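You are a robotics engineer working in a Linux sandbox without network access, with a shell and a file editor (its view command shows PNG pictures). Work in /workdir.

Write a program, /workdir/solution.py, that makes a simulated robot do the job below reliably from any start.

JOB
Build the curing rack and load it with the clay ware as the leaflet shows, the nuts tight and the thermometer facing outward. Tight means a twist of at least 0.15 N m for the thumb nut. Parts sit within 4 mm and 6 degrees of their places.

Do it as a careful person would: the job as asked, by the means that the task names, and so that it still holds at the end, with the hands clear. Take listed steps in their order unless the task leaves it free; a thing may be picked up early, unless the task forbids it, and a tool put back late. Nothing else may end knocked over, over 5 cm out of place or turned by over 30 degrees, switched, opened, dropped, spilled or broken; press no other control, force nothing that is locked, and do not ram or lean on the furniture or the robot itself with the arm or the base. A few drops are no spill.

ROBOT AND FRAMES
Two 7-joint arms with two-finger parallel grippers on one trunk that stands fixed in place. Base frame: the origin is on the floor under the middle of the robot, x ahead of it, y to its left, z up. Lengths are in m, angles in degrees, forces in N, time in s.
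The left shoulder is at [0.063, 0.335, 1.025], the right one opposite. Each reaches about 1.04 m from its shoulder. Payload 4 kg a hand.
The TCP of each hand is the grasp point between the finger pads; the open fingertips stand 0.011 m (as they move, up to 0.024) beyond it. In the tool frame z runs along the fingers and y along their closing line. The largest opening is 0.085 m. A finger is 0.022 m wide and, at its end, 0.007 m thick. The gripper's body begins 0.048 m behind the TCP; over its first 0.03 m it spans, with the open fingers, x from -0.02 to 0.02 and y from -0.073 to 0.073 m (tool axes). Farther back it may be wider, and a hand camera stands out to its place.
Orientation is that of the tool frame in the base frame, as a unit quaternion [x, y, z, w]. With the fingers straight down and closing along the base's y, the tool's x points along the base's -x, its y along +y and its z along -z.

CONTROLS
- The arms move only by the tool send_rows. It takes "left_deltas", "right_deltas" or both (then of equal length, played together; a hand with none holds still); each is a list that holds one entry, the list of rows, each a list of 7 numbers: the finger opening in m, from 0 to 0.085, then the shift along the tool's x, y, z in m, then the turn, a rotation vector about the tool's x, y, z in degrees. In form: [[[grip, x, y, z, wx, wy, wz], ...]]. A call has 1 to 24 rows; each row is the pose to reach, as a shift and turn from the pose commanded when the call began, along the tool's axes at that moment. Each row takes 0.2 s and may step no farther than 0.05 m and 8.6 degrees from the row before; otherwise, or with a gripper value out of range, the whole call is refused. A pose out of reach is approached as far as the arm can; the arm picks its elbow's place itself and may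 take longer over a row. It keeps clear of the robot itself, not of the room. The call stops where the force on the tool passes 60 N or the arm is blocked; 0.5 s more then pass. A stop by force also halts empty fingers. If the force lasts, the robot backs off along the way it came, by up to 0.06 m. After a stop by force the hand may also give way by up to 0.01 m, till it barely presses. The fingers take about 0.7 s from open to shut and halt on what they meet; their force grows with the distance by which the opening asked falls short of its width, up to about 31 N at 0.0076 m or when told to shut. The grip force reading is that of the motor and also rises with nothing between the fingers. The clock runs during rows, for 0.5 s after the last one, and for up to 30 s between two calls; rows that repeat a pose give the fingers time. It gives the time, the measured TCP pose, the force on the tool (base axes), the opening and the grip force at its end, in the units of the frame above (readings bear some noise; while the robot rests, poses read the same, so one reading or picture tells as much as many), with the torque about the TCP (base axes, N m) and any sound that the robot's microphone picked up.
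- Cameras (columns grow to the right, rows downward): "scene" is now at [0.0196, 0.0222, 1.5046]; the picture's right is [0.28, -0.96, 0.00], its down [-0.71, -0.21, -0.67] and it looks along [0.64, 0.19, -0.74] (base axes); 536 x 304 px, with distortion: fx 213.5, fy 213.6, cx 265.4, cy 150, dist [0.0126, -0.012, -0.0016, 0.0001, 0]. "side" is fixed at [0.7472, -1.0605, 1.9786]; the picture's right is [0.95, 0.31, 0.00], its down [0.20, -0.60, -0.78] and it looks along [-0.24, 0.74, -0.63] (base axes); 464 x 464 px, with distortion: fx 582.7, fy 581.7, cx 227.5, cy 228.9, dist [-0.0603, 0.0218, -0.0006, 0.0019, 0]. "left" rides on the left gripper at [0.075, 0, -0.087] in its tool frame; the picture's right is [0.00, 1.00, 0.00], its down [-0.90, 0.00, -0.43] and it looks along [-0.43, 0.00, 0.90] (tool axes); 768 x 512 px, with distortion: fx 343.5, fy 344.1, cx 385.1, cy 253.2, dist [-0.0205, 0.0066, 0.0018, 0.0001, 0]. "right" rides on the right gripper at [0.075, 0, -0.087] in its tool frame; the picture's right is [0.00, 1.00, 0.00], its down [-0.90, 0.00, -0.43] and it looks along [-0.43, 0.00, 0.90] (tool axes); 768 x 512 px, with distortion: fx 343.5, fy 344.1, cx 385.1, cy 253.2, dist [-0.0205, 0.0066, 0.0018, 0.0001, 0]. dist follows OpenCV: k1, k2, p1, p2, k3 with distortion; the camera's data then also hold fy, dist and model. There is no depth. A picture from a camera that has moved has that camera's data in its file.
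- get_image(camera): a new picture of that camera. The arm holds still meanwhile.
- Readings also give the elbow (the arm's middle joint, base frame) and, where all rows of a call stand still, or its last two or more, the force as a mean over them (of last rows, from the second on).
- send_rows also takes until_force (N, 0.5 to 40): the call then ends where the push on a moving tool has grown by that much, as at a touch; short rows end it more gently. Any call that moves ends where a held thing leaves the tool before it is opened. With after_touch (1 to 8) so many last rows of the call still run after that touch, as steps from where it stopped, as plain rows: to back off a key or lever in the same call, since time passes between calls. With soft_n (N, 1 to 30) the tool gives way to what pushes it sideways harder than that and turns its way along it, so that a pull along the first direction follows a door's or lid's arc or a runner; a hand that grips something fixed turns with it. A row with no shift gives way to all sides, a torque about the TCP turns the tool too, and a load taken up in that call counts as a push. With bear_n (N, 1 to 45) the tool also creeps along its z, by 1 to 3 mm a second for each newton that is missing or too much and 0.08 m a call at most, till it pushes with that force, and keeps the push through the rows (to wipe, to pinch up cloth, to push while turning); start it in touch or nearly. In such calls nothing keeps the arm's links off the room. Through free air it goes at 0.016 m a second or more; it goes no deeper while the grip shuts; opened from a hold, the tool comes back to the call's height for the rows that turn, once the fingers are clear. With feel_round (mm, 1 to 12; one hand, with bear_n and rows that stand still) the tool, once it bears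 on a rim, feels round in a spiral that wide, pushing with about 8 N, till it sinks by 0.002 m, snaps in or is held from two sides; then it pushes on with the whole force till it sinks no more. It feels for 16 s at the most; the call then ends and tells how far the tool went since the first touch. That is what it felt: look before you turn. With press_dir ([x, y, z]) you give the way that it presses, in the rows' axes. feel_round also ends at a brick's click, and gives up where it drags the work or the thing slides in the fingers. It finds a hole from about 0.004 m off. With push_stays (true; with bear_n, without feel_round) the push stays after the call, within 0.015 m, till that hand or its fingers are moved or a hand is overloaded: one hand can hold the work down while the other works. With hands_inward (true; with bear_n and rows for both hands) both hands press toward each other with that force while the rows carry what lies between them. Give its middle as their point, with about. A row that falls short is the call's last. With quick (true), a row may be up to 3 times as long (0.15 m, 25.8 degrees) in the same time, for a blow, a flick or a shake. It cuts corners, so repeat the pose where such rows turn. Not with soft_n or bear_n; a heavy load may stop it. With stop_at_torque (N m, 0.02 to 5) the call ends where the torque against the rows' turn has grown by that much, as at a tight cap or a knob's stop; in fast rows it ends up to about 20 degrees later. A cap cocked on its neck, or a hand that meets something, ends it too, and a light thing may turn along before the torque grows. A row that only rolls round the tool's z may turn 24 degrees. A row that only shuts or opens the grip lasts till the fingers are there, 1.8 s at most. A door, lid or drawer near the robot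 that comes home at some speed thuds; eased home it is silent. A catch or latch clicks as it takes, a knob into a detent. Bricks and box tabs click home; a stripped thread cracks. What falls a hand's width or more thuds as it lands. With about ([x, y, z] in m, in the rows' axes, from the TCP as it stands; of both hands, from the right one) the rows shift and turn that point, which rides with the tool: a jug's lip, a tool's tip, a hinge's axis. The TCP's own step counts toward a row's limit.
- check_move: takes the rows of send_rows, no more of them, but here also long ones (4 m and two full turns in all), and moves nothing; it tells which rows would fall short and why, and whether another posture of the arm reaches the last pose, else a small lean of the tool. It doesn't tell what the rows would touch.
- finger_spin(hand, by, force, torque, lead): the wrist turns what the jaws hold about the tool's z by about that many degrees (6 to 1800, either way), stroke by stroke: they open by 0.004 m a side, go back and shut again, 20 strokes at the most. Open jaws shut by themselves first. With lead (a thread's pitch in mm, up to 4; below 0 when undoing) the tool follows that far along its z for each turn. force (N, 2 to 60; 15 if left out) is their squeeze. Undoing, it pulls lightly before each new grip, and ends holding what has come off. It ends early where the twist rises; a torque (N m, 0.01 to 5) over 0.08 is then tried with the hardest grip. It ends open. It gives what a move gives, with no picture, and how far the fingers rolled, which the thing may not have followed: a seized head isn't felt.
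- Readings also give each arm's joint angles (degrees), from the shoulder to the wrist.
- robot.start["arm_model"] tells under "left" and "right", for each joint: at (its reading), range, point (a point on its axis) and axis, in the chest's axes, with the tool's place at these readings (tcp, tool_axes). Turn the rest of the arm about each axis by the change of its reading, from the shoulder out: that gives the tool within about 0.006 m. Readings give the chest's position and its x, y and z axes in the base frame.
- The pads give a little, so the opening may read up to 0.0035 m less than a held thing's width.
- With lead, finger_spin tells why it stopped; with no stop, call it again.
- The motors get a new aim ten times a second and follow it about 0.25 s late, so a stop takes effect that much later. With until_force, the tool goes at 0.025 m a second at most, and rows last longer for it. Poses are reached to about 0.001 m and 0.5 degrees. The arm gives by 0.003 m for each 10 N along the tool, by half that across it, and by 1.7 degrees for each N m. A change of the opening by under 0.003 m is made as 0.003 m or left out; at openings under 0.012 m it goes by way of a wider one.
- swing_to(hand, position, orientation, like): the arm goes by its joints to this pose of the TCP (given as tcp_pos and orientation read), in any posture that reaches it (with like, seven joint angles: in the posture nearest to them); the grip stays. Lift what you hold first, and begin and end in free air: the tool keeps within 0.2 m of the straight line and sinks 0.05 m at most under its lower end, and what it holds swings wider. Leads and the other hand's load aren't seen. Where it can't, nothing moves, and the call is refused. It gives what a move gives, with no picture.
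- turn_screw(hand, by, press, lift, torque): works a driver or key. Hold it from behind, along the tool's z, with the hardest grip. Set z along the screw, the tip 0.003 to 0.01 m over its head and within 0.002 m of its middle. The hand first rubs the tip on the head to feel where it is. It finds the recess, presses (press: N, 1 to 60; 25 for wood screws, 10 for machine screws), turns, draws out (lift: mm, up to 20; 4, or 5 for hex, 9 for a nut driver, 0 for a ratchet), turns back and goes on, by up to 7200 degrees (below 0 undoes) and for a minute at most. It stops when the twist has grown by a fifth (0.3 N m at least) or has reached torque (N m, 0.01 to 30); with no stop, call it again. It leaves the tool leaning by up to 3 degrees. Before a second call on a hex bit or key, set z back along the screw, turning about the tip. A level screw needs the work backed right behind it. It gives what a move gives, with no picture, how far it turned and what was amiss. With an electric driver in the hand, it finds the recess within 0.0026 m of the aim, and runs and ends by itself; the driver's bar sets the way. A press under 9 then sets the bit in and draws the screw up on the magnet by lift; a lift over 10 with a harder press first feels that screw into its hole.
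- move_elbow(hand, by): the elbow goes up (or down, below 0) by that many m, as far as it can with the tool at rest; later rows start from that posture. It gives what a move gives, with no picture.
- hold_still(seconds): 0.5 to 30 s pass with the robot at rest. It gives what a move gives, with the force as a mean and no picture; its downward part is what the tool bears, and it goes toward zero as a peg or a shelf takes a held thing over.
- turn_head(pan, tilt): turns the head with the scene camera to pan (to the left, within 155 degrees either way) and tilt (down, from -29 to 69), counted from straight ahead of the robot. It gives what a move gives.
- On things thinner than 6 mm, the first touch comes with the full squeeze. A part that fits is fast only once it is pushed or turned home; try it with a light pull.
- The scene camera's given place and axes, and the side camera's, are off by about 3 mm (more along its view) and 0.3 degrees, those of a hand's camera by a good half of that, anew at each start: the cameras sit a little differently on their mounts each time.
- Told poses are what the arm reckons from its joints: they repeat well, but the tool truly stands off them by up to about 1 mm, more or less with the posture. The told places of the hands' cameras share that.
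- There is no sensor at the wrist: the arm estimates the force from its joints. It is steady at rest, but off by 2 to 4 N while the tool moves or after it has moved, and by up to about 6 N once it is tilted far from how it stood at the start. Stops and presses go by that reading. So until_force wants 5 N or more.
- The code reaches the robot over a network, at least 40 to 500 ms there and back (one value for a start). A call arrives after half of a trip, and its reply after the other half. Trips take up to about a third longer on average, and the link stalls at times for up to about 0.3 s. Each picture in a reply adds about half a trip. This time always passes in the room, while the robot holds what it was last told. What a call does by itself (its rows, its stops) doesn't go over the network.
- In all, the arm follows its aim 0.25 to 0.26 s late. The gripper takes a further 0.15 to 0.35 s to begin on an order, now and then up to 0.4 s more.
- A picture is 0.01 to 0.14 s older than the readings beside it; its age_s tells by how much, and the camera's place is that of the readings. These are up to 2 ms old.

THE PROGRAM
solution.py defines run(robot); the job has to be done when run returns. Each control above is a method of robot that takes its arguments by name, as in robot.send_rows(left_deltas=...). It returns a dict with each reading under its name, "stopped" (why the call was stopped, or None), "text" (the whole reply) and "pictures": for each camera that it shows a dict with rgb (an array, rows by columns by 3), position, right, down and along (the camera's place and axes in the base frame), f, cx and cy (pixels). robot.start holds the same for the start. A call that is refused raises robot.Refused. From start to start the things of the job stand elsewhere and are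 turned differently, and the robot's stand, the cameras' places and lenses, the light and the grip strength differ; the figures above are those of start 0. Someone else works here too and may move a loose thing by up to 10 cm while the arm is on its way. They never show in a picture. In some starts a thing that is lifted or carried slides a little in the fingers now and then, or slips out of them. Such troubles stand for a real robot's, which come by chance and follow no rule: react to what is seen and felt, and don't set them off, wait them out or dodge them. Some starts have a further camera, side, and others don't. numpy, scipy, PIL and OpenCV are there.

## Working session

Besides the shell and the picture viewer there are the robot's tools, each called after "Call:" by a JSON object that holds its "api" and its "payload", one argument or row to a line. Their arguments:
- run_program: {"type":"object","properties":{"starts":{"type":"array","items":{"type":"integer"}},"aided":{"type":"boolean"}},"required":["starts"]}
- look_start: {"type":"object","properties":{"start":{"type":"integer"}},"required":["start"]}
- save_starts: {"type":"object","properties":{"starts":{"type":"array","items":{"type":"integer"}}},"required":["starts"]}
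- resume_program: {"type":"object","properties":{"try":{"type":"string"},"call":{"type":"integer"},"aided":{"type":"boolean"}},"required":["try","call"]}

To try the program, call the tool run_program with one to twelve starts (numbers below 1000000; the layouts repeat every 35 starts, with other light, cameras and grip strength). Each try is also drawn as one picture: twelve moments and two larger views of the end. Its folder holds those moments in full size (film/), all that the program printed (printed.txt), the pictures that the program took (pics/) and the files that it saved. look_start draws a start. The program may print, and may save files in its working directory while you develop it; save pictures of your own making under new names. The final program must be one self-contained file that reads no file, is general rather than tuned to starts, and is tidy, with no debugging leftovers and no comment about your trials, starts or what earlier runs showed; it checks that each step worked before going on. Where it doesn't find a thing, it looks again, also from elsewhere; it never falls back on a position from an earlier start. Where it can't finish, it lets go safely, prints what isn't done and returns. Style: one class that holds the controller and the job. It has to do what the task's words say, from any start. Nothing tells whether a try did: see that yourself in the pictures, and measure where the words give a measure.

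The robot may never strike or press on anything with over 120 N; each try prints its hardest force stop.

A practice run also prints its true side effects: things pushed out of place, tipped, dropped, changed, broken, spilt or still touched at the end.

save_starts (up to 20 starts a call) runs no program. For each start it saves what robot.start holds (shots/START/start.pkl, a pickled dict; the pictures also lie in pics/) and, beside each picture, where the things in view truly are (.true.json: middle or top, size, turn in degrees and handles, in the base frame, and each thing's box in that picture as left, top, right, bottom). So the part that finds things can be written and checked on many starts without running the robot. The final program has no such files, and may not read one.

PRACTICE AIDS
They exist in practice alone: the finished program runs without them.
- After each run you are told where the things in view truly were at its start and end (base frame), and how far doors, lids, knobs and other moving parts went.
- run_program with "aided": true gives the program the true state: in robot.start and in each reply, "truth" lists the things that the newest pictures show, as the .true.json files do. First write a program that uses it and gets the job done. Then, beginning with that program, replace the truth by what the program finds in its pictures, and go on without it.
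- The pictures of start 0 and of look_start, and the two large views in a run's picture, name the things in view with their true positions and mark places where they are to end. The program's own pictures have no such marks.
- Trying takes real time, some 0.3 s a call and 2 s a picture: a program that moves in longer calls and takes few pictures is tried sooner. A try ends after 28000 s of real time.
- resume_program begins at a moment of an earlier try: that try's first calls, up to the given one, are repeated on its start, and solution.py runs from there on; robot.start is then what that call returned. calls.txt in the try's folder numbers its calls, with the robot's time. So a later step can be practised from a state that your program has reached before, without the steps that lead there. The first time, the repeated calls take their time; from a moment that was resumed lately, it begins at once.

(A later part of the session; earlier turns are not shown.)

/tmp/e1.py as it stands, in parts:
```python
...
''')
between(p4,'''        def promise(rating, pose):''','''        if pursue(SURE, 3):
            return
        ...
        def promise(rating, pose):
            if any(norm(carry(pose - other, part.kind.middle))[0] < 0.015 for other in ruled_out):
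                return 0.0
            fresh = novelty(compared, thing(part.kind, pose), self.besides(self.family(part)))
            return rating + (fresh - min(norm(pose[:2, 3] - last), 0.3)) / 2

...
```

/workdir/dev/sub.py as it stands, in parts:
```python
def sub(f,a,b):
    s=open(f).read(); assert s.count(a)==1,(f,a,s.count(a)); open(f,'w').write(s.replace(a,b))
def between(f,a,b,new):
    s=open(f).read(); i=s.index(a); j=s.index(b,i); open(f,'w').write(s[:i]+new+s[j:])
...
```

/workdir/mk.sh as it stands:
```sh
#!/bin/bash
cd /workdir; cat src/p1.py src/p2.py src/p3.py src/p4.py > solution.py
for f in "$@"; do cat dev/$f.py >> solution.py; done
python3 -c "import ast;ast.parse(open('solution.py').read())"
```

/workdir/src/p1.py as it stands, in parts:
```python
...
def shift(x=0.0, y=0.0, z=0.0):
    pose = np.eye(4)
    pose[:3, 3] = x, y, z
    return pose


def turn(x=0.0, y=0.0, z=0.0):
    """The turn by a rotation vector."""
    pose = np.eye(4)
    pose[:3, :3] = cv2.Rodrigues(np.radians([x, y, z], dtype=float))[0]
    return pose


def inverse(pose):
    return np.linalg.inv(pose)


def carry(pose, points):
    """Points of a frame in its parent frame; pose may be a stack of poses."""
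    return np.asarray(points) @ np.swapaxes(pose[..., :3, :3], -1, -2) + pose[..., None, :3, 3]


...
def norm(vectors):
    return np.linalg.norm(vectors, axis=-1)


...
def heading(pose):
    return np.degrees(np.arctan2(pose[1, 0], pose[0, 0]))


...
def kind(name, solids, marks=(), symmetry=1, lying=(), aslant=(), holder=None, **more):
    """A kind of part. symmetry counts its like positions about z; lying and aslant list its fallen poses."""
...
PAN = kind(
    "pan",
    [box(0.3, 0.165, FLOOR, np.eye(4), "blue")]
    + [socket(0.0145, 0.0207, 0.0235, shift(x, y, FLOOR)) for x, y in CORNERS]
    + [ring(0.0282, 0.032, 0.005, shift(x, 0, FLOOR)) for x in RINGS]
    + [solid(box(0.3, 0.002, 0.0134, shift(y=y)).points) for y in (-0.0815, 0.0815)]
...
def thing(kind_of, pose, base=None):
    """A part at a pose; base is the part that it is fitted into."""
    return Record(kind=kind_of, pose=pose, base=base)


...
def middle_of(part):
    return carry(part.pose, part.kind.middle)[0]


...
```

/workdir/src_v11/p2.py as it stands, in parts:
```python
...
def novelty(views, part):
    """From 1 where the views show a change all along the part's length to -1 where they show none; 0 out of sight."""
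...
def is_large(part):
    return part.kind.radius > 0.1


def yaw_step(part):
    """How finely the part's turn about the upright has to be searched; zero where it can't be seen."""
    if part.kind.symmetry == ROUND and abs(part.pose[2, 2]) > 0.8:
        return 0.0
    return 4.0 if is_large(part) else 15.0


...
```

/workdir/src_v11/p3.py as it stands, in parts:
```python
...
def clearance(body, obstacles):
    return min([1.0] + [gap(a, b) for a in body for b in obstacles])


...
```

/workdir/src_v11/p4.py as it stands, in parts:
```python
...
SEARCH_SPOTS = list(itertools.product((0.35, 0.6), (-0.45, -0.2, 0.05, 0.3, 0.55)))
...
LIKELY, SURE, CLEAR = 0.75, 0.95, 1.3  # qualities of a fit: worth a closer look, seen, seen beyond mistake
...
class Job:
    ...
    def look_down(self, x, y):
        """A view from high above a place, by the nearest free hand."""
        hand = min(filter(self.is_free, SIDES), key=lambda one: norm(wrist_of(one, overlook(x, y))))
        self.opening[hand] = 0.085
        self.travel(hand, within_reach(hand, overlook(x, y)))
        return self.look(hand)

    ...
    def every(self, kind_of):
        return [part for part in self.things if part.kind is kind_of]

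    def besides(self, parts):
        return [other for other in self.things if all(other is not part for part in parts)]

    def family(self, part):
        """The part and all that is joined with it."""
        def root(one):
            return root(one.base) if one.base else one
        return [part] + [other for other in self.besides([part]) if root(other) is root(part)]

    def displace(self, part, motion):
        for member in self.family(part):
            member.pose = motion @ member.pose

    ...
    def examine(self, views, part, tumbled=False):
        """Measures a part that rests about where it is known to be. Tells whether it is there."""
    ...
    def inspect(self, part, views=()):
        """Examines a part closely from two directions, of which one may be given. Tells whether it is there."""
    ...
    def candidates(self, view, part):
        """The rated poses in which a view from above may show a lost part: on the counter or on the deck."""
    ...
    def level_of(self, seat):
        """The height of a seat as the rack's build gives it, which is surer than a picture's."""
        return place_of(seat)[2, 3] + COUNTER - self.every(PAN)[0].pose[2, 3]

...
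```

```bash
cd /workdir/dev && python3 - <<'EOF'
s=open('/tmp/e1.py').read()
i=s.index("between(p4,'''        def promise")
s=s[:i]+'''between(p4,"        def promise(rating, pose):","    def candidates(self, view, part):",\'\'\'        def fresh(pose):
            return novelty(compared, thing(part.kind, pose), self.besides(self.family(part)))

        def leads_in(view):
            return [(rating + (fresh(pose) - min(norm(pose[:2, 3] - last), 0.3)) / 2, pose)
                    for rating, pose in self.candidates(view, part)]

        def is_found():
            twins = [other for other in self.every(part.kind) if other is not part]
            return self.inspect(part) and clearance([part], twins) > -0.005 \\\\
                and part.quality + 0.3 * fresh(part.pose) > CLEAR

        def pursue(least, number):
            for _ in range(number):
                rating, pose = max((lead for lead in leads if is_open(lead[1])), key=lambda lead: lead[0],
                                   default=(0.0, nowhere))
                if rating > least:
                    ruled_out.append(pose)
                    self.displace(part, pose @ inverse(part.pose))
                    if is_found():
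                        return True
                    self.displace(part, nowhere @ inverse(part.pose))
            return False

        def is_open(pose):
            return all(norm(carry(pose - other, part.kind.middle))[0] > 0.015 for other in ruled_out)

        if part.kind is not PAN:
            part.base = None
        last, ruled_out, compared = middle_of(part)[:2], [], []
        nowhere = shift(*last) @ turn(z=heading(part.pose))
        self.displace(part, nowhere @ inverse(part.pose))
        for spot, earlier in self.earlier.get(part.kind.name, {}).items():
            compared.append(self.look_down(*spot))
            compared[-1].earlier = earlier
        leads = [lead for view in compared for lead in leads_in(view)]
        if pursue(SURE, 3):
            return
        spots = sorted(SEARCH_SPOTS, key=lambda spot: norm(last - spot - (0.1, 0)))
        for spot in [(max(last[0] - 0.08, 0.3), last[1])] + spots:
            leads += leads_in(self.look_down(*spot))
            if pursue(SURE, 3):
                return
        if not pursue(0.6, 6):
            self.vain_searches += 1
            raise RuntimeError(f"the {part.kind.name} can't be found")

\'\'\')
sub(p4,\'\'\'        if not (self.examine([view], part) if yaw_step(part) else self.inspect(part, [view])):
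\'\'\',\'\'\'        plain = yaw_step(part) and (is_large(part) or part.pose[2, 3] < self.level_of(seat) + 0.003)
        if not (self.examine([view], part) if plain else self.inspect(part, [view])):
\'\'\')
'''
open('/tmp/e1.py','w').write(s)
EOF
PYTHONPATH=. python3 /tmp/e1.py; cd ..; sed -n '/def seek/,/def candidates/p' src/p4.py; grep -n "changed\|changes(\|earlier" src/*.py; awk 'length>120{print FILENAME": "FNR}' src/*.py; cat src/p3.py
```

```text
    def seek(self, part):
        """Searches for a part from above, first around where it was, and makes sure of it from close by."""
        def fresh(pose):
            return novelty(compared, thing(part.kind, pose), self.besides(self.family(part)))

        def leads_in(view):
            return [(rating + (fresh(pose) - min(norm(pose[:2, 3] - last), 0.3)) / 2, pose)
                    for rating, pose in self.candidates(view, part)]

        def is_found():
            twins = [other for other in self.every(part.kind) if other is not part]
            return self.inspect(part) and clearance([part], twins) > -0.005 \
                and part.quality + 0.3 * fresh(part.pose) > CLEAR

        def pursue(least, number):
            for _ in range(number):
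                rating, pose = max((lead for lead in leads if is_open(lead[1])), key=lambda lead: lead[0],
                                   default=(0.0, nowhere))
                if rating > least:
                    ruled_out.append(pose)
                    self.displace(part, pose @ inverse(part.pose))
                    if is_found():
                        return True
                    self.displace(part, nowhere @ inverse(part.pose))
            return False

        def is_open(pose):
            return all(norm(carry(pose - other, part.kind.middle))[0] > 0.015 for other in ruled_out)

        if part.kind is not PAN:
            part.base = None
        last, ruled_out, compared = middle_of(part)[:2], [], []
        nowhere = shift(*last) @ turn(z=heading(part.pose))
        self.displace(part, nowhere @ inverse(part.pose))
        for spot, earlier in self.earlier.get(part.kind.name, {}).items():
            compared.append(self.look_down(*spot))
            compared[-1].earlier = earlier
        leads = [lead for view in compared for lead in leads_in(view)]
        if pursue(SURE, 3):
            return
        spots = sorted(SEARCH_SPOTS, key=lambda spot: norm(last - spot - (0.1, 0)))
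        for spot in [(max(last[0] - 0.08, 0.3), last[1])] + spots:
            leads += leads_in(self.look_down(*spot))
            if pursue(SURE, 3):
                return
        if not pursue(0.6, 6):
            self.vain_searches += 1
            raise RuntimeError(f"the {part.kind.name} can't be found")

    def candidates(self, view, part):
src/p2.py:17:    view.clear, view.earlier = uncovered(view, view.hand), None
src/p2.py:43:def changes(view):
src/p2.py:44:    """The mask of the pixels around which a view differs from its earlier one, taken from the same place."""
src/p2.py:45:    planes = [(one.projection @ shift(z=BOARD))[:, [0, 1, 3]] for one in (view, view.earlier)]
src/p2.py:46:    before = cv2.warpPerspective(view.earlier.rgb, planes[0] @ inverse(planes[1]), view.rgb.shape[1::-1],
src/p2.py:206:    """From 1 where the views show the part and their earlier ones don't, to -1 where both are alike; 0 out of sight."""
src/p2.py:209:        now, before = (fit([one], [part], others, [0.002, 0.002, 0, 0, 0, 1], (3, 2)) for one in (view, view.earlier))
src/p2.py:331:    Places are left out where nothing has changed or, if that isn't known, where known things are seen,
src/p2.py:343:        mask = mask if view.earlier is None else changes(view)
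src/p4.py:21:        self.failed, self.vain_searches, self.earlier = [], 0, {}
src/p4.py:256:        self.earlier[kind_of.name] = {spot: self.look_down(*spot) for spot in spots}
src/p4.py:292:        for spot, earlier in self.earlier.get(part.kind.name, {}).items():
src/p4.py:294:            compared[-1].earlier = earlier
src/p4.py:615:        if seat.kind.holder and seat.kind.name not in self.earlier:
# ----------------------------------------------------------------------- arms

SIDES = {"left": 1, "right": -1}
REACH, UPPER_ARM, FOREARM, BEND = 0.722, 0.4208, 0.3143, 112


def wrist_of(hand, tool):
    """The way from the shoulder to the wrist."""
    return tool[:3, 3] - 0.3095 * tool[:3, 2] - (0.06, 0.33 * SIDES[hand], 1.025)


def bearing(vector):
    return np.degrees(np.arctan2(vector[1], vector[0]))


def tilt_of(tool):
    return angle_between(tool[:3, 2], -UP)


def joint_angles(hand, tool):
    """The arm's joint angles for a tool pose, with the elbow up."""
    wrist, side = wrist_of(hand, tool), SIDES[hand]
    elbow = np.arccos(np.clip((wrist @ wrist - UPPER_ARM ** 2 - FOREARM ** 2) / (2 * UPPER_ARM * FOREARM), -1, 1))
    lean = np.arccos(wrist[2] / norm(wrist)) - np.arctan2(FOREARM * np.sin(elbow), UPPER_ARM + FOREARM * np.cos(elbow))
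    rest = (turn(z=bearing(wrist)) @ turn(y=np.degrees(lean + elbow))).T @ tool
    return np.degrees([-side * np.radians(bearing(wrist)), lean, 0, elbow, side * np.arctan2(rest[1, 2], rest[0, 2]),
                       np.arccos(np.clip(rest[2, 2], -1, 1)), side * np.arctan2(-rest[2, 1], rest[2, 0])])


def strain(hand, tool):
    """How awkward a tool pose is for the arm; infinite where it is out of range."""
    wrist, tilt = wrist_of(hand, tool), tilt_of(tool)
    if not 0.36 < norm(wrist) < REACH or tilt > 62:
        return np.inf
    bend, roll = np.abs(joint_angles(hand, tool)[5:])
    if bend > BEND or roll > 160:
        return np.inf
    near_trunk = wrist[0] < 0.2 and wrist[1] * SIDES[hand] < -0.3
    return (max(norm(wrist) - 0.64, 0) / 0.08) ** 2 + (roll / 160) ** 4 + (tilt / 45) ** 2 + 3 * near_trunk


def within_reach(hand, tool):
    """The pose, drawn level toward the shoulder as far as the arm's length and the wrist's bend demand."""
    for _ in range(20):
        wrist = wrist_of(hand, tool)
        excess = max(norm(wrist) - REACH - 0.004, 0.0015 * (joint_angles(hand, tool)[5] - BEND - 1.5))
        if excess < 0.0005:
            break
        tool = shift(*(-excess * wrist[:2] / norm(wrist[:2]))) @ tool
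    return tool


def tilt_and_yaw(hand, tool):
    """Splits a tool's turn into a tilt and a yaw that is counted within the last joint's range."""
    axis = np.cross(-UP, tool[:3, 2])
    tilt = axis / (norm(axis) + 1e-12) * tilt_of(tool)
    ahead = bearing(wrist_of(hand, tool))
    return np.r_[tilt, ahead + (heading(turn(*-tilt) @ tool @ DOWN) - ahead) % 360]


def glide(hand, start, goal, stride=0.03):
    """Poses along a straight way on which the last joint stays within its range."""
    a, b = (np.r_[pose[:3, 3], tilt_and_yaw(hand, pose)] for pose in (start, goal))
    count = int(np.ceil(max(norm(b[:3] - a[:3]) / stride, norm(b[3:] - a[3:]) / 6.5, 1)))
    return [shift(*p[:3]) @ turn(*p[3:6]) @ turn(z=p[6]) @ DOWN for p in np.linspace(a, b, count + 1)[1:]]


def gap(a, b):
    """A lower bound of the distance between two parts."""
    def beyond(one, other):
        points = carry(inverse(other.pose) @ one.pose, one.kind.points)
        heights = points @ other.kind.planes[:, :3].T + other.kind.planes[:, 3]
        return np.maximum.reduceat(np.minimum.reduceat(heights, one.kind.first_points), other.kind.first_planes, 1)

    rough = norm(middle_of(a) - middle_of(b)) - a.kind.radius - b.kind.radius
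    return rough if rough > 0.02 else np.maximum(beyond(a, b), beyond(b, a).T).min()


def clearance(body, obstacles):
    return min([1.0] + [gap(a, b) for a in body for b in obstacles])


def lowest(part):
    return carry(part.pose, part.kind.points)[:, 2].min()


def hand_body(opening):
    return [thing(hand_kind(round(opening * 1000)), np.eye(4)), thing(WRIST, np.eye(4))]


def crowding(tool, kind_of, obstacles, least=0.0015):
    """How tight the hand stands among the obstacles around a part of this kind; infinite if it would touch."""
    body = moved(hand_body(kind_of.opening), tool)
    room = min(clearance(body[:1], obstacles), clearance(body[1:], obstacles) - 0.006, lowest(body[1]) - BOARD)
    return np.inf if room < least else (max(0.01 - room, 0) / 0.008) ** 2


def blindness(tool, spot, radius, obstacles):
    """How much of the near side of a level circle around the spot the obstacles hide from the hand's camera."""
    eye = (tool @ CAMERA)[:3, 3]
    points = spot + radius * np.array([turn(z=bearing(eye - spot) + angle)[:3, 0] for angle in (-50, 0, 50)])
    return np.any([hidden(eye, points, other) for other in obstacles], 0).mean()


def is_overhung(tool, body, obstacles):
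    """Whether the body would meet the deck if it rose from here."""
    decks = [other for other in obstacles if is_large(other) and lowest(other) > tool[2, 3]]
    return bool(decks) and any(clearance(moved(body, shift(z=z) @ tool), decks) < 0.002
                               for z in np.arange(0.015, 0.13, 0.015))


def stand_off(tool, body, distance, obstacles):
    """The tool drawn away by the distance: upward, or back along itself and out from under the deck."""
    if not is_overhung(tool, body, obstacles):
        return shift(z=distance) @ tool
    backed = [tool @ shift(z=-distance - more) for more in (0.01, 0.04, 0.07)]
    return next((pose for pose in backed if not is_overhung(pose, body, obstacles)), backed[-1])


def has_way_out(hand, tool, kind_of, obstacles):
    body = hand_body(kind_of.opening)
    if not is_overhung(tool, body, obstacles):
        return True
    hover = stand_off(tool, body, kind_of.hover, obstacles)
    return not is_overhung(hover, body, obstacles) and all(
        strain(hand, pose) + crowding(pose, kind_of, obstacles) < np.inf for pose in glide(hand, tool, hover, 0.02))


def easiest(hand, tools, kind_of, spot, obstacles, surcharges=0):
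    """The cost and the index of the best of these tool poses for taking or leaving a part at the spot."""
    strains = [max(strain(hand, tool), strain(hand, shift(z=kind_of.hover) @ tool)) for tool in tools]
    strains, rim, best = np.add(surcharges, strains), spot + (kind_of.entry + 0.002) * UP, (np.inf, 0)
    for i in np.argsort(strains):
        if strains[i] >= best[0]:
            break
        cost = strains[i] + crowding(tools[i], kind_of, obstacles)
        if cost < best[0] and has_way_out(hand, tools[i], kind_of, obstacles):
            best = min(best, (cost + 1.5 * blindness(tools[i], rim, kind_of.width / 2, obstacles), i))
    return best


def grasp_on(part, grip):
    """The tool pose of a grip on the part, raised so that the fingertips clear what the part rests on."""
    fingers, tool = hand_kind(round(part.kind.width * 1000)), part.pose @ grip
    if is_large(part):
        return part.pose @ shift(z=max(part.kind.spare - lowest(thing(fingers, grip)), 0)) @ grip
    floor = part.pose[2, 3] if part.pose[2, 2] > 0.99 else lowest(part)
    return shift(z=max(floor + part.kind.spare - lowest(thing(fingers, tool)), 0)) @ tool


def plan_strokes(hand, stud, grip, obstacles):
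    """The best clockwise stroke of the hand about a nut on a stud: its cost, its first yaw and its length."""
    if tilt_of(grip) > 32:
        return np.inf, 0, 0
    yaws = np.arange(0, -360, -10)
    tools = [stud @ shift(z=-THREAD) @ turn(z=yaw) @ grip for yaw in yaws]
    costs = [strain(hand, tool) for tool in tools]
    costs = 2 * [cost if cost == np.inf else cost + crowding(tool, NUT, obstacles) for cost, tool in zip(costs, tools)]
    return min((max(costs[i:i + steps + 1]) + 90 / steps - 5 + 3 * (tilt_of(grip) > 4), yaws[i], 10 * steps)
               for i in range(36) for steps in range(9, 19))


def plan_release(hand, kind_of, grip, goal, obstacles, onto_stud=False):
    """The cost of leaving a part in this grip at the goal, and the best of its like positions there."""
    if onto_stud:
        cost, yaw, _ = plan_strokes(hand, goal, grip, obstacles)
        return cost, turn(z=yaw)
    cost, i = easiest(hand, [goal @ spin @ grip for spin in kind_of.spins], kind_of, goal[:3, 3], obstacles)
    return cost, kind_of.spins[i]


def plan_transfer(part, goal, obstacles, failed, onto_stud=False):
    """The easiest way for one hand to take the part and leave it at the goal, shunning grasps that have failed.

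    Where the usual grip isn't possible, a shallower one is taken, or one elsewhere along a fallen post.
    A grip in which the camera looks along a post counts as harder, since a slide can't be measured well then."""
    def surcharge(grip, grasp):
        if abs((inverse(part.pose @ grip) @ grasp)[1, 3]) > 0.002:
            return np.inf
        end_on = max(5 - 100 * norm((grip @ CAMERA)[:2, 3]), 0) if kind_of is POST else 0
        return end_on + 2.0 * sum(
            other is hand and norm((tool - grasp)[:3, 3]) < 0.02 and norm(rotation_vector(inverse(tool) @ grasp)) < 25
            for other, tool in failed)

    kind_of, best = part.kind, Record(cost=np.inf)
    places = (0, -0.022, 0.022, -0.042) if kind_of is POST and is_fallen(part) else (0,)
    for shallower, along in itertools.product((0, 0.004), places):
        for hand, one in itertools.product(SIDES, kind_of.grips):
            grips = [shift(z=along) @ spin @ one @ shift(z=-shallower) for spin in kind_of.spins]
            grips = [grip for grip in grips if (part.pose @ grip)[2, 2] < -0.46]
            grasps = [grasp_on(part, grip) for grip in grips]
            cost, i = easiest(hand, grasps, kind_of, part.pose[:3, 3], obstacles, list(map(surcharge, grips, grasps)))
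            if cost < best.cost:
                more, spin = plan_release(hand, kind_of, inverse(part.pose) @ grasps[i], goal, obstacles, onto_stud)
                if cost + more < best.cost:
                    best = Record(cost=cost + more, hand=hand, grip=grips[i], spin=spin, goal=goal)
        if best.cost < np.inf:
            break
    return best


def plan_relay(part, goal, spots, obstacles, failed):
    """The first transfer on the part's way to the goal, which may lead over free spots, to change hands or grips.

    A post that lies aslant can't be measured well, so it is first laid flat."""
    def leg(start, end):
        return plan_transfer(thing(part.kind, start), end, obstacles, failed, part.kind is NUT and end is goal)

    aslant = part.kind is POST and 0.1 < abs(part.pose[2, 2]) < 0.99
    best = Record(cost=np.inf) if aslant else leg(part.pose, goal)
    flats = [turn(z=yaw) @ shift(*(-part.kind.middle[2] * pose[:2, 2])) @ pose for pose in part.kind.lying
             for yaw in range(0, 360, 45) if (aslant or is_fallen(part)) and abs(pose[2, 2]) < 0.5]
    total = best.cost
    for spot in spots:
        if total < (4 if spot is spots[0] else 12):
            break
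        standing = 1 + leg(spot, goal).cost
        stops = [spot @ flat for flat in flats if norm(carry(spot @ flat - part.pose, part.kind.points)).max() > 0.01]
        for stop in stops if aslant else [spot] + stops:
            first = leg(part.pose, stop)
            if first.cost + 1 < total:
                rest = standing if stop is spot else 1 + min(leg(stop, goal).cost, leg(stop, spot).cost + standing)
                if first.cost + rest < total:
                    total, best = first.cost + rest, first
    return best


def route(hand, start, goal, body, obstacles, low):
    """A way from start to goal that climbs no higher than the obstacles demand. Gives its least room and its poses.

    A low way, for a load, stays down as long as it can and may go round in front of the obstacles."""
    def at(pose, height, back=0.0):
        return shift(-np.clip(pose[0, 3] - 0.33, 0, back), 0, height - pose[2, 3]) @ pose

    def headway(pose):
        """The room at the lowest clear height over a pose of the track, and that height."""
        best = (-np.inf, floor)
        for height in np.arange(floor, max(floor + 0.01, 1.26), 0.015):
            tool = within_reach(hand, at(pose, height))
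            parts = moved(body, tool)
            room = min(clearance(parts, obstacles), min(map(lowest, parts)) - BOARD + 0.003)
            best = max(best, (room if norm(wrist_of(hand, tool)) > 0.33 else -1.0, height))
            if best[0] > 0.012:
                break
        return best

    floor, ways = (min if low else max)(start[2, 3], goal[2, 3]), []
    for back in (0, 0.08, 0.16):
        corners = [at(start, floor), at(start, floor, back), at(goal, floor, back), at(goal, floor)]
        legs = [glide(hand, a, b) for a, b in zip(corners, corners[1:]) if not np.allclose(a, b)]
        track = sum(legs, corners[:1])
        rooms, heights = zip((1.0, start[2, 3]), *map(headway, track[1:-1]), (1.0, goal[2, 3]))
        heights = np.minimum(np.maximum.accumulate(heights), np.maximum.accumulate(heights[::-1])[::-1])
        heights = np.max([heights, np.r_[heights[1:], 0], np.r_[0, heights[:-1]]], 0)
        path = [within_reach(hand, at(pose, height)) for pose, height in zip(track, heights)]
        ways.append((min(*rooms, 0.012), -np.sum(heights - COUNTER), path))
        if ways[-1][0] == 0.012 and (not low or len(track) < 5):
            break
    room, _, path = max(ways, key=lambda way: way[:2])
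    return room, path


def honeycomb(rings, spacing, yaw):
    """Level offsets in so many rings, from the middle outward; those along the yaw come first."""
    steps = range(rings, -rings - 1, -1)
    places = [(i + j / 2, 0.866 * j, 0) for i in steps for j in steps if abs(i + j) <= rings]
    return spacing * carry(turn(z=yaw), sorted(places, key=lambda place: np.hypot(place[0], 1.1 * place[1])))


def overlook(x, y, height=1.33):
    """The tool pose whose camera looks straight down from here."""
    return shift(x, y, height) @ turn(z=-90) @ turn(x=180) @ inverse(CAMERA)


def viewpoints(hand, part):
    """Tool poses all around a part, from which the hand's camera sees it closely."""
    middle, distance = middle_of(part), 0.07 + min(part.kind.radius, 0.1)
    outward = bearing(wrist_of(hand, shift(*middle) @ DOWN))
    return [shift(*middle) @ turn(z=outward) @ turn(y=-lean) @ turn(z=yaw) @ shift(z=distance) @ DOWN
            for lean in (0, 20, 40) for yaw in range(0, 360, 20)]


def aloft(hand, tool):
    """The pose raised above everything on the counter."""
    return within_reach(hand, shift(z=max(1.2 - tool[2, 3], 0)) @ tool)


def parking(hand):
    return shift(0.45, 0.6 * SIDES[hand], 1.2) @ turn(z=180 + 35 * SIDES[hand]) @ DOWN


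def place_of(seat):
    return seat.host.pose @ seat.offset
```

```bash
cd /workdir && cp -r src src_v12 && ./mk.sh hooks && cd dev && export OMP_NUM_THREADS=1 OPENBLAS_NUM_THREADS=1 && python3 -m pyflakes ../solution.py 2>/dev/null | head
```

```text
(no output)
```

Call:
{"api": "run_program", "payload": {
  "starts": [114,76,13],
  "aided": true
}}

```text
start 114: the program ran to its end; ended at 5227 s after 2602 calls; force stops 0; side effects: none; picture: runs/045_start114/film.png
truly, at the start (base frame, m): blue oven pan middle [0.478, 0.087, 0.929], turned -132.0 degrees; upper deck middle [0.61, 0.438, 0.941], turned 0.0 degrees; square post middle [0.495, 0.563, 0.979], turned -90.0 degrees; square post middle [0.565, 0.563, 0.979], turned -90.0 degrees; square post middle [0.635, 0.563, 0.979], turned -90.0 degrees; square post middle [0.705, 0.563, 0.979], turned -90.0 degrees; little clay pot middle [0.483, -0.133, 0.955], turned 1.0 degrees; clay beaker middle [0.472, -0.253, 0.951], turned 156.0 degrees; little clay pot middle [0.59, -0.171, 0.955], turned -92.0 degrees; clay beaker middle [0.587, -0.265, 0.951], turned -92.0 degrees; little clay pot middle [0.694, -0.174, 0.955], turned -92.0 degrees; clay beaker middle [0.691, -0.268, 0.951], turned -92.0 degrees; oven thermometer middle [0.716, -0.335, 0.958], turned -92.0 degrees; thumb nut middle [0.471, -0.333, 0.932], turned -92.0 degrees; thumb nut middle [0.529, -0.335, 0.932], turned -92.0 degrees; thumb nut middle [0.587, -0.336, 0.932], turned -92.0 degrees
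truly, at the end (base frame, m): blue oven pan middle [0.479, 0.086, 0.929], turned -133.0 degrees; upper deck middle [0.48, 0.085, 1.03], turned -132.0 degrees; square post middle [0.614, 0.14, 0.973], turned -133.0 degrees; square post middle [0.436, -0.054, 0.973], turned -133.0 degrees; square post middle [0.484, 0.261, 0.936], turned -133.0 degrees; square post middle [0.343, 0.031, 0.973], turned -41.0 degrees; little clay pot middle [0.536, 0.148, 0.949], turned 33.0 degrees; clay beaker middle [0.472, -0.253, 0.951], turned 156.0 degrees; little clay pot middle [0.478, 0.086, 0.949], turned -89.0 degrees; clay beaker middle [0.587, -0.265, 0.951], turned -92.0 degrees; little clay pot middle [0.421, 0.024, 0.949], turned -15.0 degrees; clay beaker middle [0.691, -0.268, 0.951], turned -92.0 degrees; oven thermometer middle [0.716, -0.335, 0.958], turned -92.0 degrees; thumb nut middle [0.614, 0.14, 1.024], turned 95.0 degrees; thumb nut middle [0.303, 0.423, 0.922], turned 31.0 degrees; thumb nut middle [0.587, -0.336, 0.932], turned -92.0 degrees
trying again: the nut doesn't go into its seat
trying again: the nut doesn't go into its seat
trying again: the nut has not caught its thread
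trying again: the nut is not in the fingers as it should be
trying again: the nut doesn't go into its seat
trying again: the nut doesn't go into its seat
trying again: the nut doesn't go into its seat
trying again: the nut doesn't go into its seat
not done: a nut can't be fitted; still to be fitted: nut, nut, nut, beaker, beaker, beaker, thermometer
end 5227.0 pics 259 cpu 132

start 76: the program ran to its end; ended at 2031 s after 1071 calls; force stops 0; side effects: none; picture: runs/045_start76/film.png
truly, at the start (base frame, m): blue oven pan middle [0.461, 0.102, 0.929], turned 174.0 degrees; upper deck middle [0.589, 0.4, 0.941], turned 0.0 degrees; square post middle [0.475, 0.525, 0.979], turned -90.0 degrees; square post middle [0.545, 0.525, 0.979], turned -90.0 degrees; square post middle [0.615, 0.525, 0.979], turned -90.0 degrees; square post middle [0.685, 0.525, 0.979], turned -90.0 degrees; little clay pot middle [0.468, -0.171, 0.955], turned -72.0 degrees; clay beaker middle [0.475, -0.296, 0.951], turned 4.0 degrees; little clay pot middle [0.595, -0.203, 0.955], turned -90.0 degrees; clay beaker middle [0.618, -0.287, 0.951], turned -90.0 degrees; little clay pot middle [0.699, -0.203, 0.955], turned -90.0 degrees; clay beaker middle [0.7, -0.297, 0.951], turned -90.0 degrees; oven thermometer middle [0.727, -0.363, 0.958], turned -90.0 degrees; thumb nut middle [0.482, -0.369, 0.932], turned -90.0 degrees; thumb nut middle [0.54, -0.369, 0.932], turned -90.0 degrees; thumb nut middle [0.598, -0.368, 0.932], turned -90.0 degrees
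truly, at the end (base frame, m): blue oven pan middle [0.461, 0.103, 0.929], turned 173.0 degrees; upper deck middle [0.462, 0.102, 1.03], turned -6.0 degrees; square post middle [0.585, 0.025, 0.973], turned -97.0 degrees; square post middle [0.599, 0.15, 0.973], turned -98.0 degrees; square post middle [0.322, 0.055, 0.973], turned -99.0 degrees; square post middle [0.336, 0.18, 0.973], turned -97.0 degrees; little clay pot middle [0.543, 0.092, 0.949], turned -48.0 degrees; clay beaker middle [0.545, 0.093, 1.043], turned 43.0 degrees; little clay pot middle [0.461, 0.102, 0.949], turned -16.0 degrees; clay beaker middle [0.461, 0.101, 1.043], turned -36.0 degrees; little clay pot middle [0.377, 0.113, 0.949], turned 162.0 degrees; clay beaker middle [0.378, 0.111, 1.043], turned -21.0 degrees; oven thermometer middle [0.414, 0.048, 1.05], turned -6.0 degrees; thumb nut middle [0.599, 0.15, 1.024], turned 66.0 degrees; thumb nut middle [0.585, 0.025, 1.024], turned 9.0 degrees; thumb nut middle [0.336, 0.18, 1.024], turned 28.0 degrees
end 2030.7 pics 194 cpu 103

start 13: the program ran to its end; ended at 1543 s after 782 calls; force stops 0; side effects: none; picture: runs/045_start13/film.png
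truly, at the start (base frame, m): blue oven pan middle [0.485, 0.046, 0.929], turned 113.0 degrees; upper deck middle [0.61, 0.338, 0.941], turned 0.0 degrees; square post middle [0.495, 0.463, 0.979], turned -90.0 degrees; square post middle [0.565, 0.463, 0.979], turned -90.0 degrees; square post middle [0.635, 0.463, 0.979], turned -90.0 degrees; square post middle [0.705, 0.463, 0.979], turned -90.0 degrees; little clay pot middle [0.49, -0.255, 0.955], turned -95.0 degrees; clay beaker middle [0.51, -0.351, 0.951], turned -18.0 degrees; little clay pot middle [0.594, -0.263, 0.955], turned -95.0 degrees; clay beaker middle [0.61, -0.361, 0.951], turned -125.0 degrees; little clay pot middle [0.698, -0.272, 0.955], turned -95.0 degrees; clay beaker middle [0.69, -0.365, 0.951], turned -95.0 degrees; oven thermometer middle [0.712, -0.433, 0.958], turned -95.0 degrees; thumb nut middle [0.467, -0.419, 0.932], turned -95.0 degrees; thumb nut middle [0.525, -0.423, 0.932], turned -95.0 degrees; thumb nut middle [0.583, -0.428, 0.932], turned -95.0 degrees
truly, at the end (base frame, m): blue oven pan middle [0.485, 0.047, 0.929], turned 112.0 degrees; upper deck middle [0.485, 0.046, 1.03], turned -67.0 degrees; square post middle [0.594, -0.051, 0.973], turned -160.0 degrees; square post middle [0.477, -0.099, 0.973], turned -160.0 degrees; square post middle [0.493, 0.193, 0.973], turned -69.0 degrees; square post middle [0.376, 0.145, 0.973], turned -160.0 degrees; little clay pot middle [0.453, 0.124, 0.949], turned -42.0 degrees; clay beaker middle [0.452, 0.122, 1.043], turned 35.0 degrees; little clay pot middle [0.486, 0.047, 0.949], turned -42.0 degrees; clay beaker middle [0.486, 0.045, 1.043], turned -72.0 degrees; little clay pot middle [0.517, -0.031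, 0.949], turned 3.0 degrees; clay beaker middle [0.518, -0.032, 1.043], turned -26.0 degrees; oven thermometer middle [0.415, 0.062, 1.05], turned -67.0 degrees; thumb nut middle [0.493, 0.193, 1.024], turned 99.0 degrees; thumb nut middle [0.594, -0.051, 1.024], turned 40.0 degrees; thumb nut middle [0.376, 0.145, 1.024], turned -11.0 degrees
end 1542.6 pics 160 cpu 86
```

```bash
cd /workdir && grep -n "post\|gauge\|SEATED\|OPEN\|!!" runs/045_start114/log.txt | cut -c1-230 | sed -n 1,140p
```

```text
19:  120.9 c50   fill SEATED pot cpu 24
35:  166.6 c72   fill SEATED pot cpu 29
51:  205.8 c91   fill SEATED pot cpu 33
53:  230.0 c102   pick post(0.4948,0.5622,0.9792 y2.0 t0.0) left
54:  239.1 c106    examine v28x1 post(0.4945,0.5626,0.9793 y1.5 t0.0) err[-0.5,-0.4,0.3 y1.5 T0] q1.76 s1.00
61:  265.2 c118   gauge True grip 0.0719 first 0.0719
62:  265.2 c119   measure_load v32 SLID post(0.6028,0.1292,1.0360 y-42.1 t0.5) err[-0.2,0.2,0.0 y-0.1 T0] q1.17/1.18 in[-0.6  0.1 17.8]
70:  285.3 c132   examine v37x1 post(0.6132,0.1421,0.9732 y-41.2 t0.0) err[0.2,0.1,0.2 y0.8 T0] q1.40 s0.85
71:  285.3 c132  fill SEATED post cpu 36
73:  285.3 c132   pick post(0.5635,0.5613,0.9793 y1.0 t0.0) left
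74:  293.2 c136    examine v38x1 post(0.5649,0.5627,0.9795 y1.9 t0.0) err[-0.1,-0.3,0.5 y1.9 T0] q1.78 s1.00
80:  320.1 c147   gauge True grip 0.0724 first 0.0724
81:  320.1 c148   measure_load v41 post(0.4250,-0.0644,1.0382 y-42.4 t0.4) err[1.0,-0.4,0.2 y-0.4 T0] q1.30/1.30 in[ 0.1 -0.2 18.2]
90:  345.0 c164   examine v45x1 post(0.4352,-0.0536,0.9735 y-40.6 t0.0) err[0.2,-0.6,0.5 y1.4 T0] q1.59 s0.80
91:  345.0 c164  fill SEATED post cpu 39
93:  345.0 c164   pick post(0.6328,0.5613,0.9793 y0.5 t0.0) left
94:  354.1 c168    examine v46x1 post(0.6344,0.5629,0.9792 y0.9 t0.0) err[-0.6,-0.1,0.2 y0.9 T0] q1.87 s1.00
101:  376.9 c180   gauge True grip 0.0722 first 0.0994
102:  376.9 c181   measure_load v50 SLID post(0.5076,0.2158,1.0390 y-42.0 t5.5) err[-2.4,1.8,-27.0 y0.0 T1] q0.02/0.84 in[-9.2 -0.1 44. ]
110:  402.3 c194   gauge False grip 0.0991 first 0.0994
111:  402.3 c195   measure_load v55 SLID post(0.5074,0.2145,1.0391 y-42.4 t1.1) err[-0.6,-0.5,-24.9 y-0.4 T6] q0.70/1.13 in[-9.3  0.4 43.4]
118:  419.0 c205   examine v59x1 post(0.5210,0.2272,0.9730 y-43.4 t0.0) err[36.0,-31.8,37.0 y-0.4 T111] q1.09 s0.84
119:  419.0 c205  fill SEATED post cpu 43
121:  419.0 c205   pick post(0.7039,0.5620,0.9793 y0.5 t0.0) left
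122:  434.7 c209    examine v60x1 post(0.7035,0.5620,0.9792 y-1.8 t0.0) err[-1.5,-1.0,0.2 y-1.8 T0] q1.50 s1.00
129:  468.3 c223   gauge True grip 0.0714 first 0.0814
130:  468.3 c224   measure_load v64 SLID post(0.3285,0.0415,1.0365 y47.7 t1.5) err[-0.5,-1.5,0.5 y-0.3 T0] q1.01/1.07 in[ 5.1  0.  27.1]
137:  484.8 c234   examine v68x1 post(0.3432,0.0310,0.9732 y43.9 t0.0) err[1.2,-1.0,0.2 y-4.1 T0] q1.38 s0.80
138:  484.8 c234  fill SEATED post cpu 46
158:  552.6 c268  fill SEATED deck cpu 50
171:  595.8 c288  fill OPEN nut cpu 53
206:  843.8 c394  fill SEATED nut cpu 57
219:  883.3 c414  fill OPEN nut cpu 59
304: 1307.1 c636  !! fill RuntimeError("the nut doesn't go into its seat")
390: 1725.5 c851  !! fill RuntimeError("the nut doesn't go into its seat")
513: 2496.3 c1224 fill OPEN nut cpu 82
545: 2822.8 c1375 fill OPEN nut cpu 84
575: 3148.4 c1524 fill OPEN nut cpu 86
609: 3476.5 c1677 fill OPEN nut cpu 88
615: 3516.1 c1695 !! fill RuntimeError('the nut has not caught its thread')
625: 3548.6 c1707 fill OPEN nut cpu 100
636: 3569.5 c1717  !! drive RuntimeError('the nut is not in the fingers as it should be')
726: 3990.6 c1939 !! fill RuntimeError("the nut doesn't go into its seat")
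815: 4402.8 c2158 !! fill RuntimeError("the nut doesn't go into its seat")
904: 4806.8 c2377 !! fill RuntimeError("the nut doesn't go into its seat")
990: 5206.8 c2592 !! fill RuntimeError("the nut doesn't go into its seat")
```

```bash
cd /workdir && sed -n 93,138p runs/045_start114/log.txt | cut -c1-230; ls -la runs/045_start114/v001.jpg runs/045_start114/v259.jpg runs/045_start76/v001.jpg runs/045_start13/v160.jpg; grep -n "gauge" runs/045_start76/log.txt runs/045_start13/log.txt | cut -c1-200
```

```text
  345.0 c164   pick post(0.6328,0.5613,0.9793 y0.5 t0.0) left
  354.1 c168    examine v46x1 post(0.6344,0.5629,0.9792 y0.9 t0.0) err[-0.6,-0.1,0.2 y0.9 T0] q1.87 s1.00
  359.1 c170    order until_fo=8.0 ->None  z0.9978 F[-0.9, -1.8, -1.4] w0.04
  360.8 c172    order until_fo=8.0 ->None  z0.9967 F[-1.1, -0.7, -0.3] w0.04
  367.0 c175     order until_fo=14.0 ->None  z1.0719 F[-0.4, -0.2, -0.1] w0.014
  367.0 c175    lift v48 e[-0.4  0.2 -0.2] w0.014 F33.9 tilt10 left
  371.0 c177    measure_seat v49 pan(0.4772,0.0870,0.9284 y47.6 t0.0) err[-0.8,0.0,-0.6 y-0.4 T0] q1.95
  375.5 c179    order until_fo=6.0 -> the force on the tool changed by as much as was a  z1.0424 F[-0.9, -0.3, -1.9] w0.014
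  376.9 c180   gauge True grip 0.0722 first 0.0994
  376.9 c181   measure_load v50 SLID post(0.5076,0.2158,1.0390 y-42.0 t5.5) err[-2.4,1.8,-27.0 y0.0 T1] q0.02/0.84 in[-9.2 -0.1 44. ]
  376.9 c181   measure_seat v50 pan(0.4771,0.0868,0.9284 y47.7 t0.0) err[-0.9,-0.2,-0.6 y-0.3 T0] q2.01
  379.4 c183   measure_seat v51 pan(0.4771,0.0871,0.9284 y47.6 t0.0) err[-0.9,0.1,-0.6 y-0.4 T0] q1.96
  381.7 c185   measure_seat v52 pan(0.4771,0.0871,0.9285 y47.6 t0.0) err[-0.9,0.1,-0.5 y-0.4 T0] q2.00
  383.8 c187   measure_seat v53 pan(0.4769,0.0872,0.9286 y47.6 t0.0) err[-1.1,0.2,-0.4 y-0.4 T0] q1.99
  389.8 c188   order until_fo=6.0 -> the force on the tool changed by as much as was a  z1.0142 F[-0.5, -0.2, 0.5] w0.014
  393.1 c191    measure_seat v54 pan(0.4772,0.0869,0.9283 y47.6 t0.0) err[-0.8,-0.1,-0.7 y-0.4 T0] q1.97
  400.8 c193    order until_fo=6.0 ->None  z1.0327 F[-2.2, 0.1, -2.3] w0.014
  402.3 c194   gauge False grip 0.0991 first 0.0994
  402.3 c195   measure_load v55 SLID post(0.5074,0.2145,1.0391 y-42.4 t1.1) err[-0.6,-0.5,-24.9 y-0.4 T6] q0.70/1.13 in[-9.3  0.4 43.4]
  402.3 c195   measure_seat v55 pan(0.4772,0.0871,0.9283 y47.6 t0.0) err[-0.8,0.1,-0.7 y-0.4 T0] q1.98
  404.7 c197   measure_seat v56 pan(0.4773,0.0869,0.9283 y47.6 t0.0) err[-0.7,-0.1,-0.7 y-0.4 T0] q1.98
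  406.7 c199   measure_seat v57 pan(0.4771,0.0869,0.9286 y47.6 t0.0) err[-0.9,-0.1,-0.4 y-0.4 T0] q1.99
  408.9 c201   measure_seat v58 pan(0.4772,0.0870,0.9284 y47.6 t0.0) err[-0.8,-0.0,-0.6 y-0.4 T0] q1.97
  414.8 c202   order until_fo=6.0 -> the force on the tool changed by as much as was a  z1.0156 F[-0.6, 0.3, 0.1] w0.014
  419.0 c205   measure_seat v59 pan(0.4774,0.0872,0.9285 y47.6 t0.0) err[-0.6,0.2,-0.5 y-0.4 T0] q2.00
  419.0 c205   examine v59x1 post(0.5210,0.2272,0.9730 y-43.4 t0.0) err[36.0,-31.8,37.0 y-0.4 T111] q1.09 s0.84
  419.0 c205  fill SEATED post cpu 43
  419.0 c205   next_move left cost1.5 pitch-20 direct
  419.0 c205   pick post(0.7039,0.5620,0.9793 y0.5 t0.0) left
  434.7 c209    examine v60x1 post(0.7035,0.5620,0.9792 y-1.8 t0.0) err[-1.5,-1.0,0.2 y-1.8 T0] q1.50 s1.00
  439.8 c211    order until_fo=8.0 ->None  z0.9964 F[-0.6, 0.1, -0.9] w0.04
  441.5 c213    order until_fo=8.0 ->None  z0.9956 F[-2.4, -0.5, 0.4] w0.04
  447.9 c216     order until_fo=14.0 ->None  z1.0707 F[-1.6, 1.2, -0.6] w0.014
  447.9 c216    lift v62 e[-0.  -0.3 -0.3] w0.014 F33.7 tilt20 left
  460.6 c220    measure_seat v63 pan(0.4778,0.0866,0.9289 y47.8 t0.0) err[-0.2,-0.4,-0.1 y-0.2 T0] q1.67
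  466.8 c222    order until_fo=6.0 -> the force on the tool changed by as much as was a  z1.0244 F[0.1, 0.6, 0.9] w0.014
  468.3 c223   gauge True grip 0.0714 first 0.0814
  468.3 c224   measure_load v64 SLID post(0.3285,0.0415,1.0365 y47.7 t1.5) err[-0.5,-1.5,0.5 y-0.3 T0] q1.01/1.07 in[ 5.1  0.  27.1]
  468.3 c224   measure_seat v64 pan(0.4781,0.0867,0.9286 y47.7 t0.0) err[0.1,-0.3,-0.4 y-0.3 T0] q1.76
  470.7 c226   measure_seat v65 pan(0.4783,0.0868,0.9286 y47.6 t0.0) err[0.3,-0.2,-0.4 y-0.4 T0] q1.59
  472.7 c228   measure_seat v66 pan(0.4783,0.0866,0.9285 y47.6 t0.0) err[0.3,-0.4,-0.5 y-0.4 T0] q1.64
  475.1 c230   measure_seat v67 pan(0.4781,0.0869,0.9288 y47.7 t0.0) err[0.1,-0.1,-0.2 y-0.3 T0] q1.54
  480.8 c231   order until_fo=6.0 -> the force on the tool changed by as much as was a  z1.0008 F[-0.5, -0.7, 0.9] w0.014
  484.8 c234   measure_seat v68 pan(0.4784,0.0866,0.9288 y47.7 t0.0) err[0.4,-0.4,-0.2 y-0.3 T0] q1.77
  484.8 c234   examine v68x1 post(0.3432,0.0310,0.9732 y43.9 t0.0) err[1.2,-1.0,0.2 y-4.1 T0] q1.38 s0.80
  484.8 c234  fill SEATED post cpu 46
-rw-r--r-- 1 agent agent 113323 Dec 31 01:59 runs/045_start114/v001.jpg
-rw-r--r-- 1 agent agent 206579 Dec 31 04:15 runs/045_start114/v259.jpg
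-rw-r--r-- 1 agent agent 238966 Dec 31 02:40 runs/045_start13/v160.jpg
-rw-r--r-- 1 agent agent 122491 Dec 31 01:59 runs/045_start76/v001.jpg
runs/045_start76/log.txt:65:  257.3 c120   gauge True grip 0.0721 first 0.0721
runs/045_start76/log.txt:82:  301.6 c143   gauge True grip 0.0725 first 0.0725
runs/045_start76/log.txt:96:  343.7 c173   gauge True grip 0.0724 first 0.0725
runs/045_start76/log.txt:125:  433.3 c231   gauge True grip 0.0725 first 0.0725
runs/045_start76/log.txt:146:  491.9 c265   gauge True grip 0.0728 first 0.0728
runs/045_start13/log.txt:58:  221.4 c106   gauge True grip 0.0720 first 0.0720
runs/045_start13/log.txt:79:  275.9 c139   gauge True grip 0.0724 first 0.0724
runs/045_start13/log.txt:98:  320.5 c166   gauge True grip 0.0730 first 0.0730
runs/045_start13/log.txt:118:  368.9 c196   gauge True grip 0.0720 first 0.0720
```

```bash
cd /workdir/dev && export OMP_NUM_THREADS=1 OPENBLAS_NUM_THREADS=1 && cat r6.py && python3 r6.py 045_start114:49 045_start114:50 045_start114:53 045_start114:55 045_start114:58 045_start114:59
```

```text
from rp import *
ims=[]
for a in sys.argv[1:]:
    run,n=a.split(':'); v,d=rp(run,int(n)); im=paint(v,None,1); cv2.putText(im,a,(5,20),0,.6,(255,255,0),2); ims.append(im)
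save(tile(ims,1560))
```

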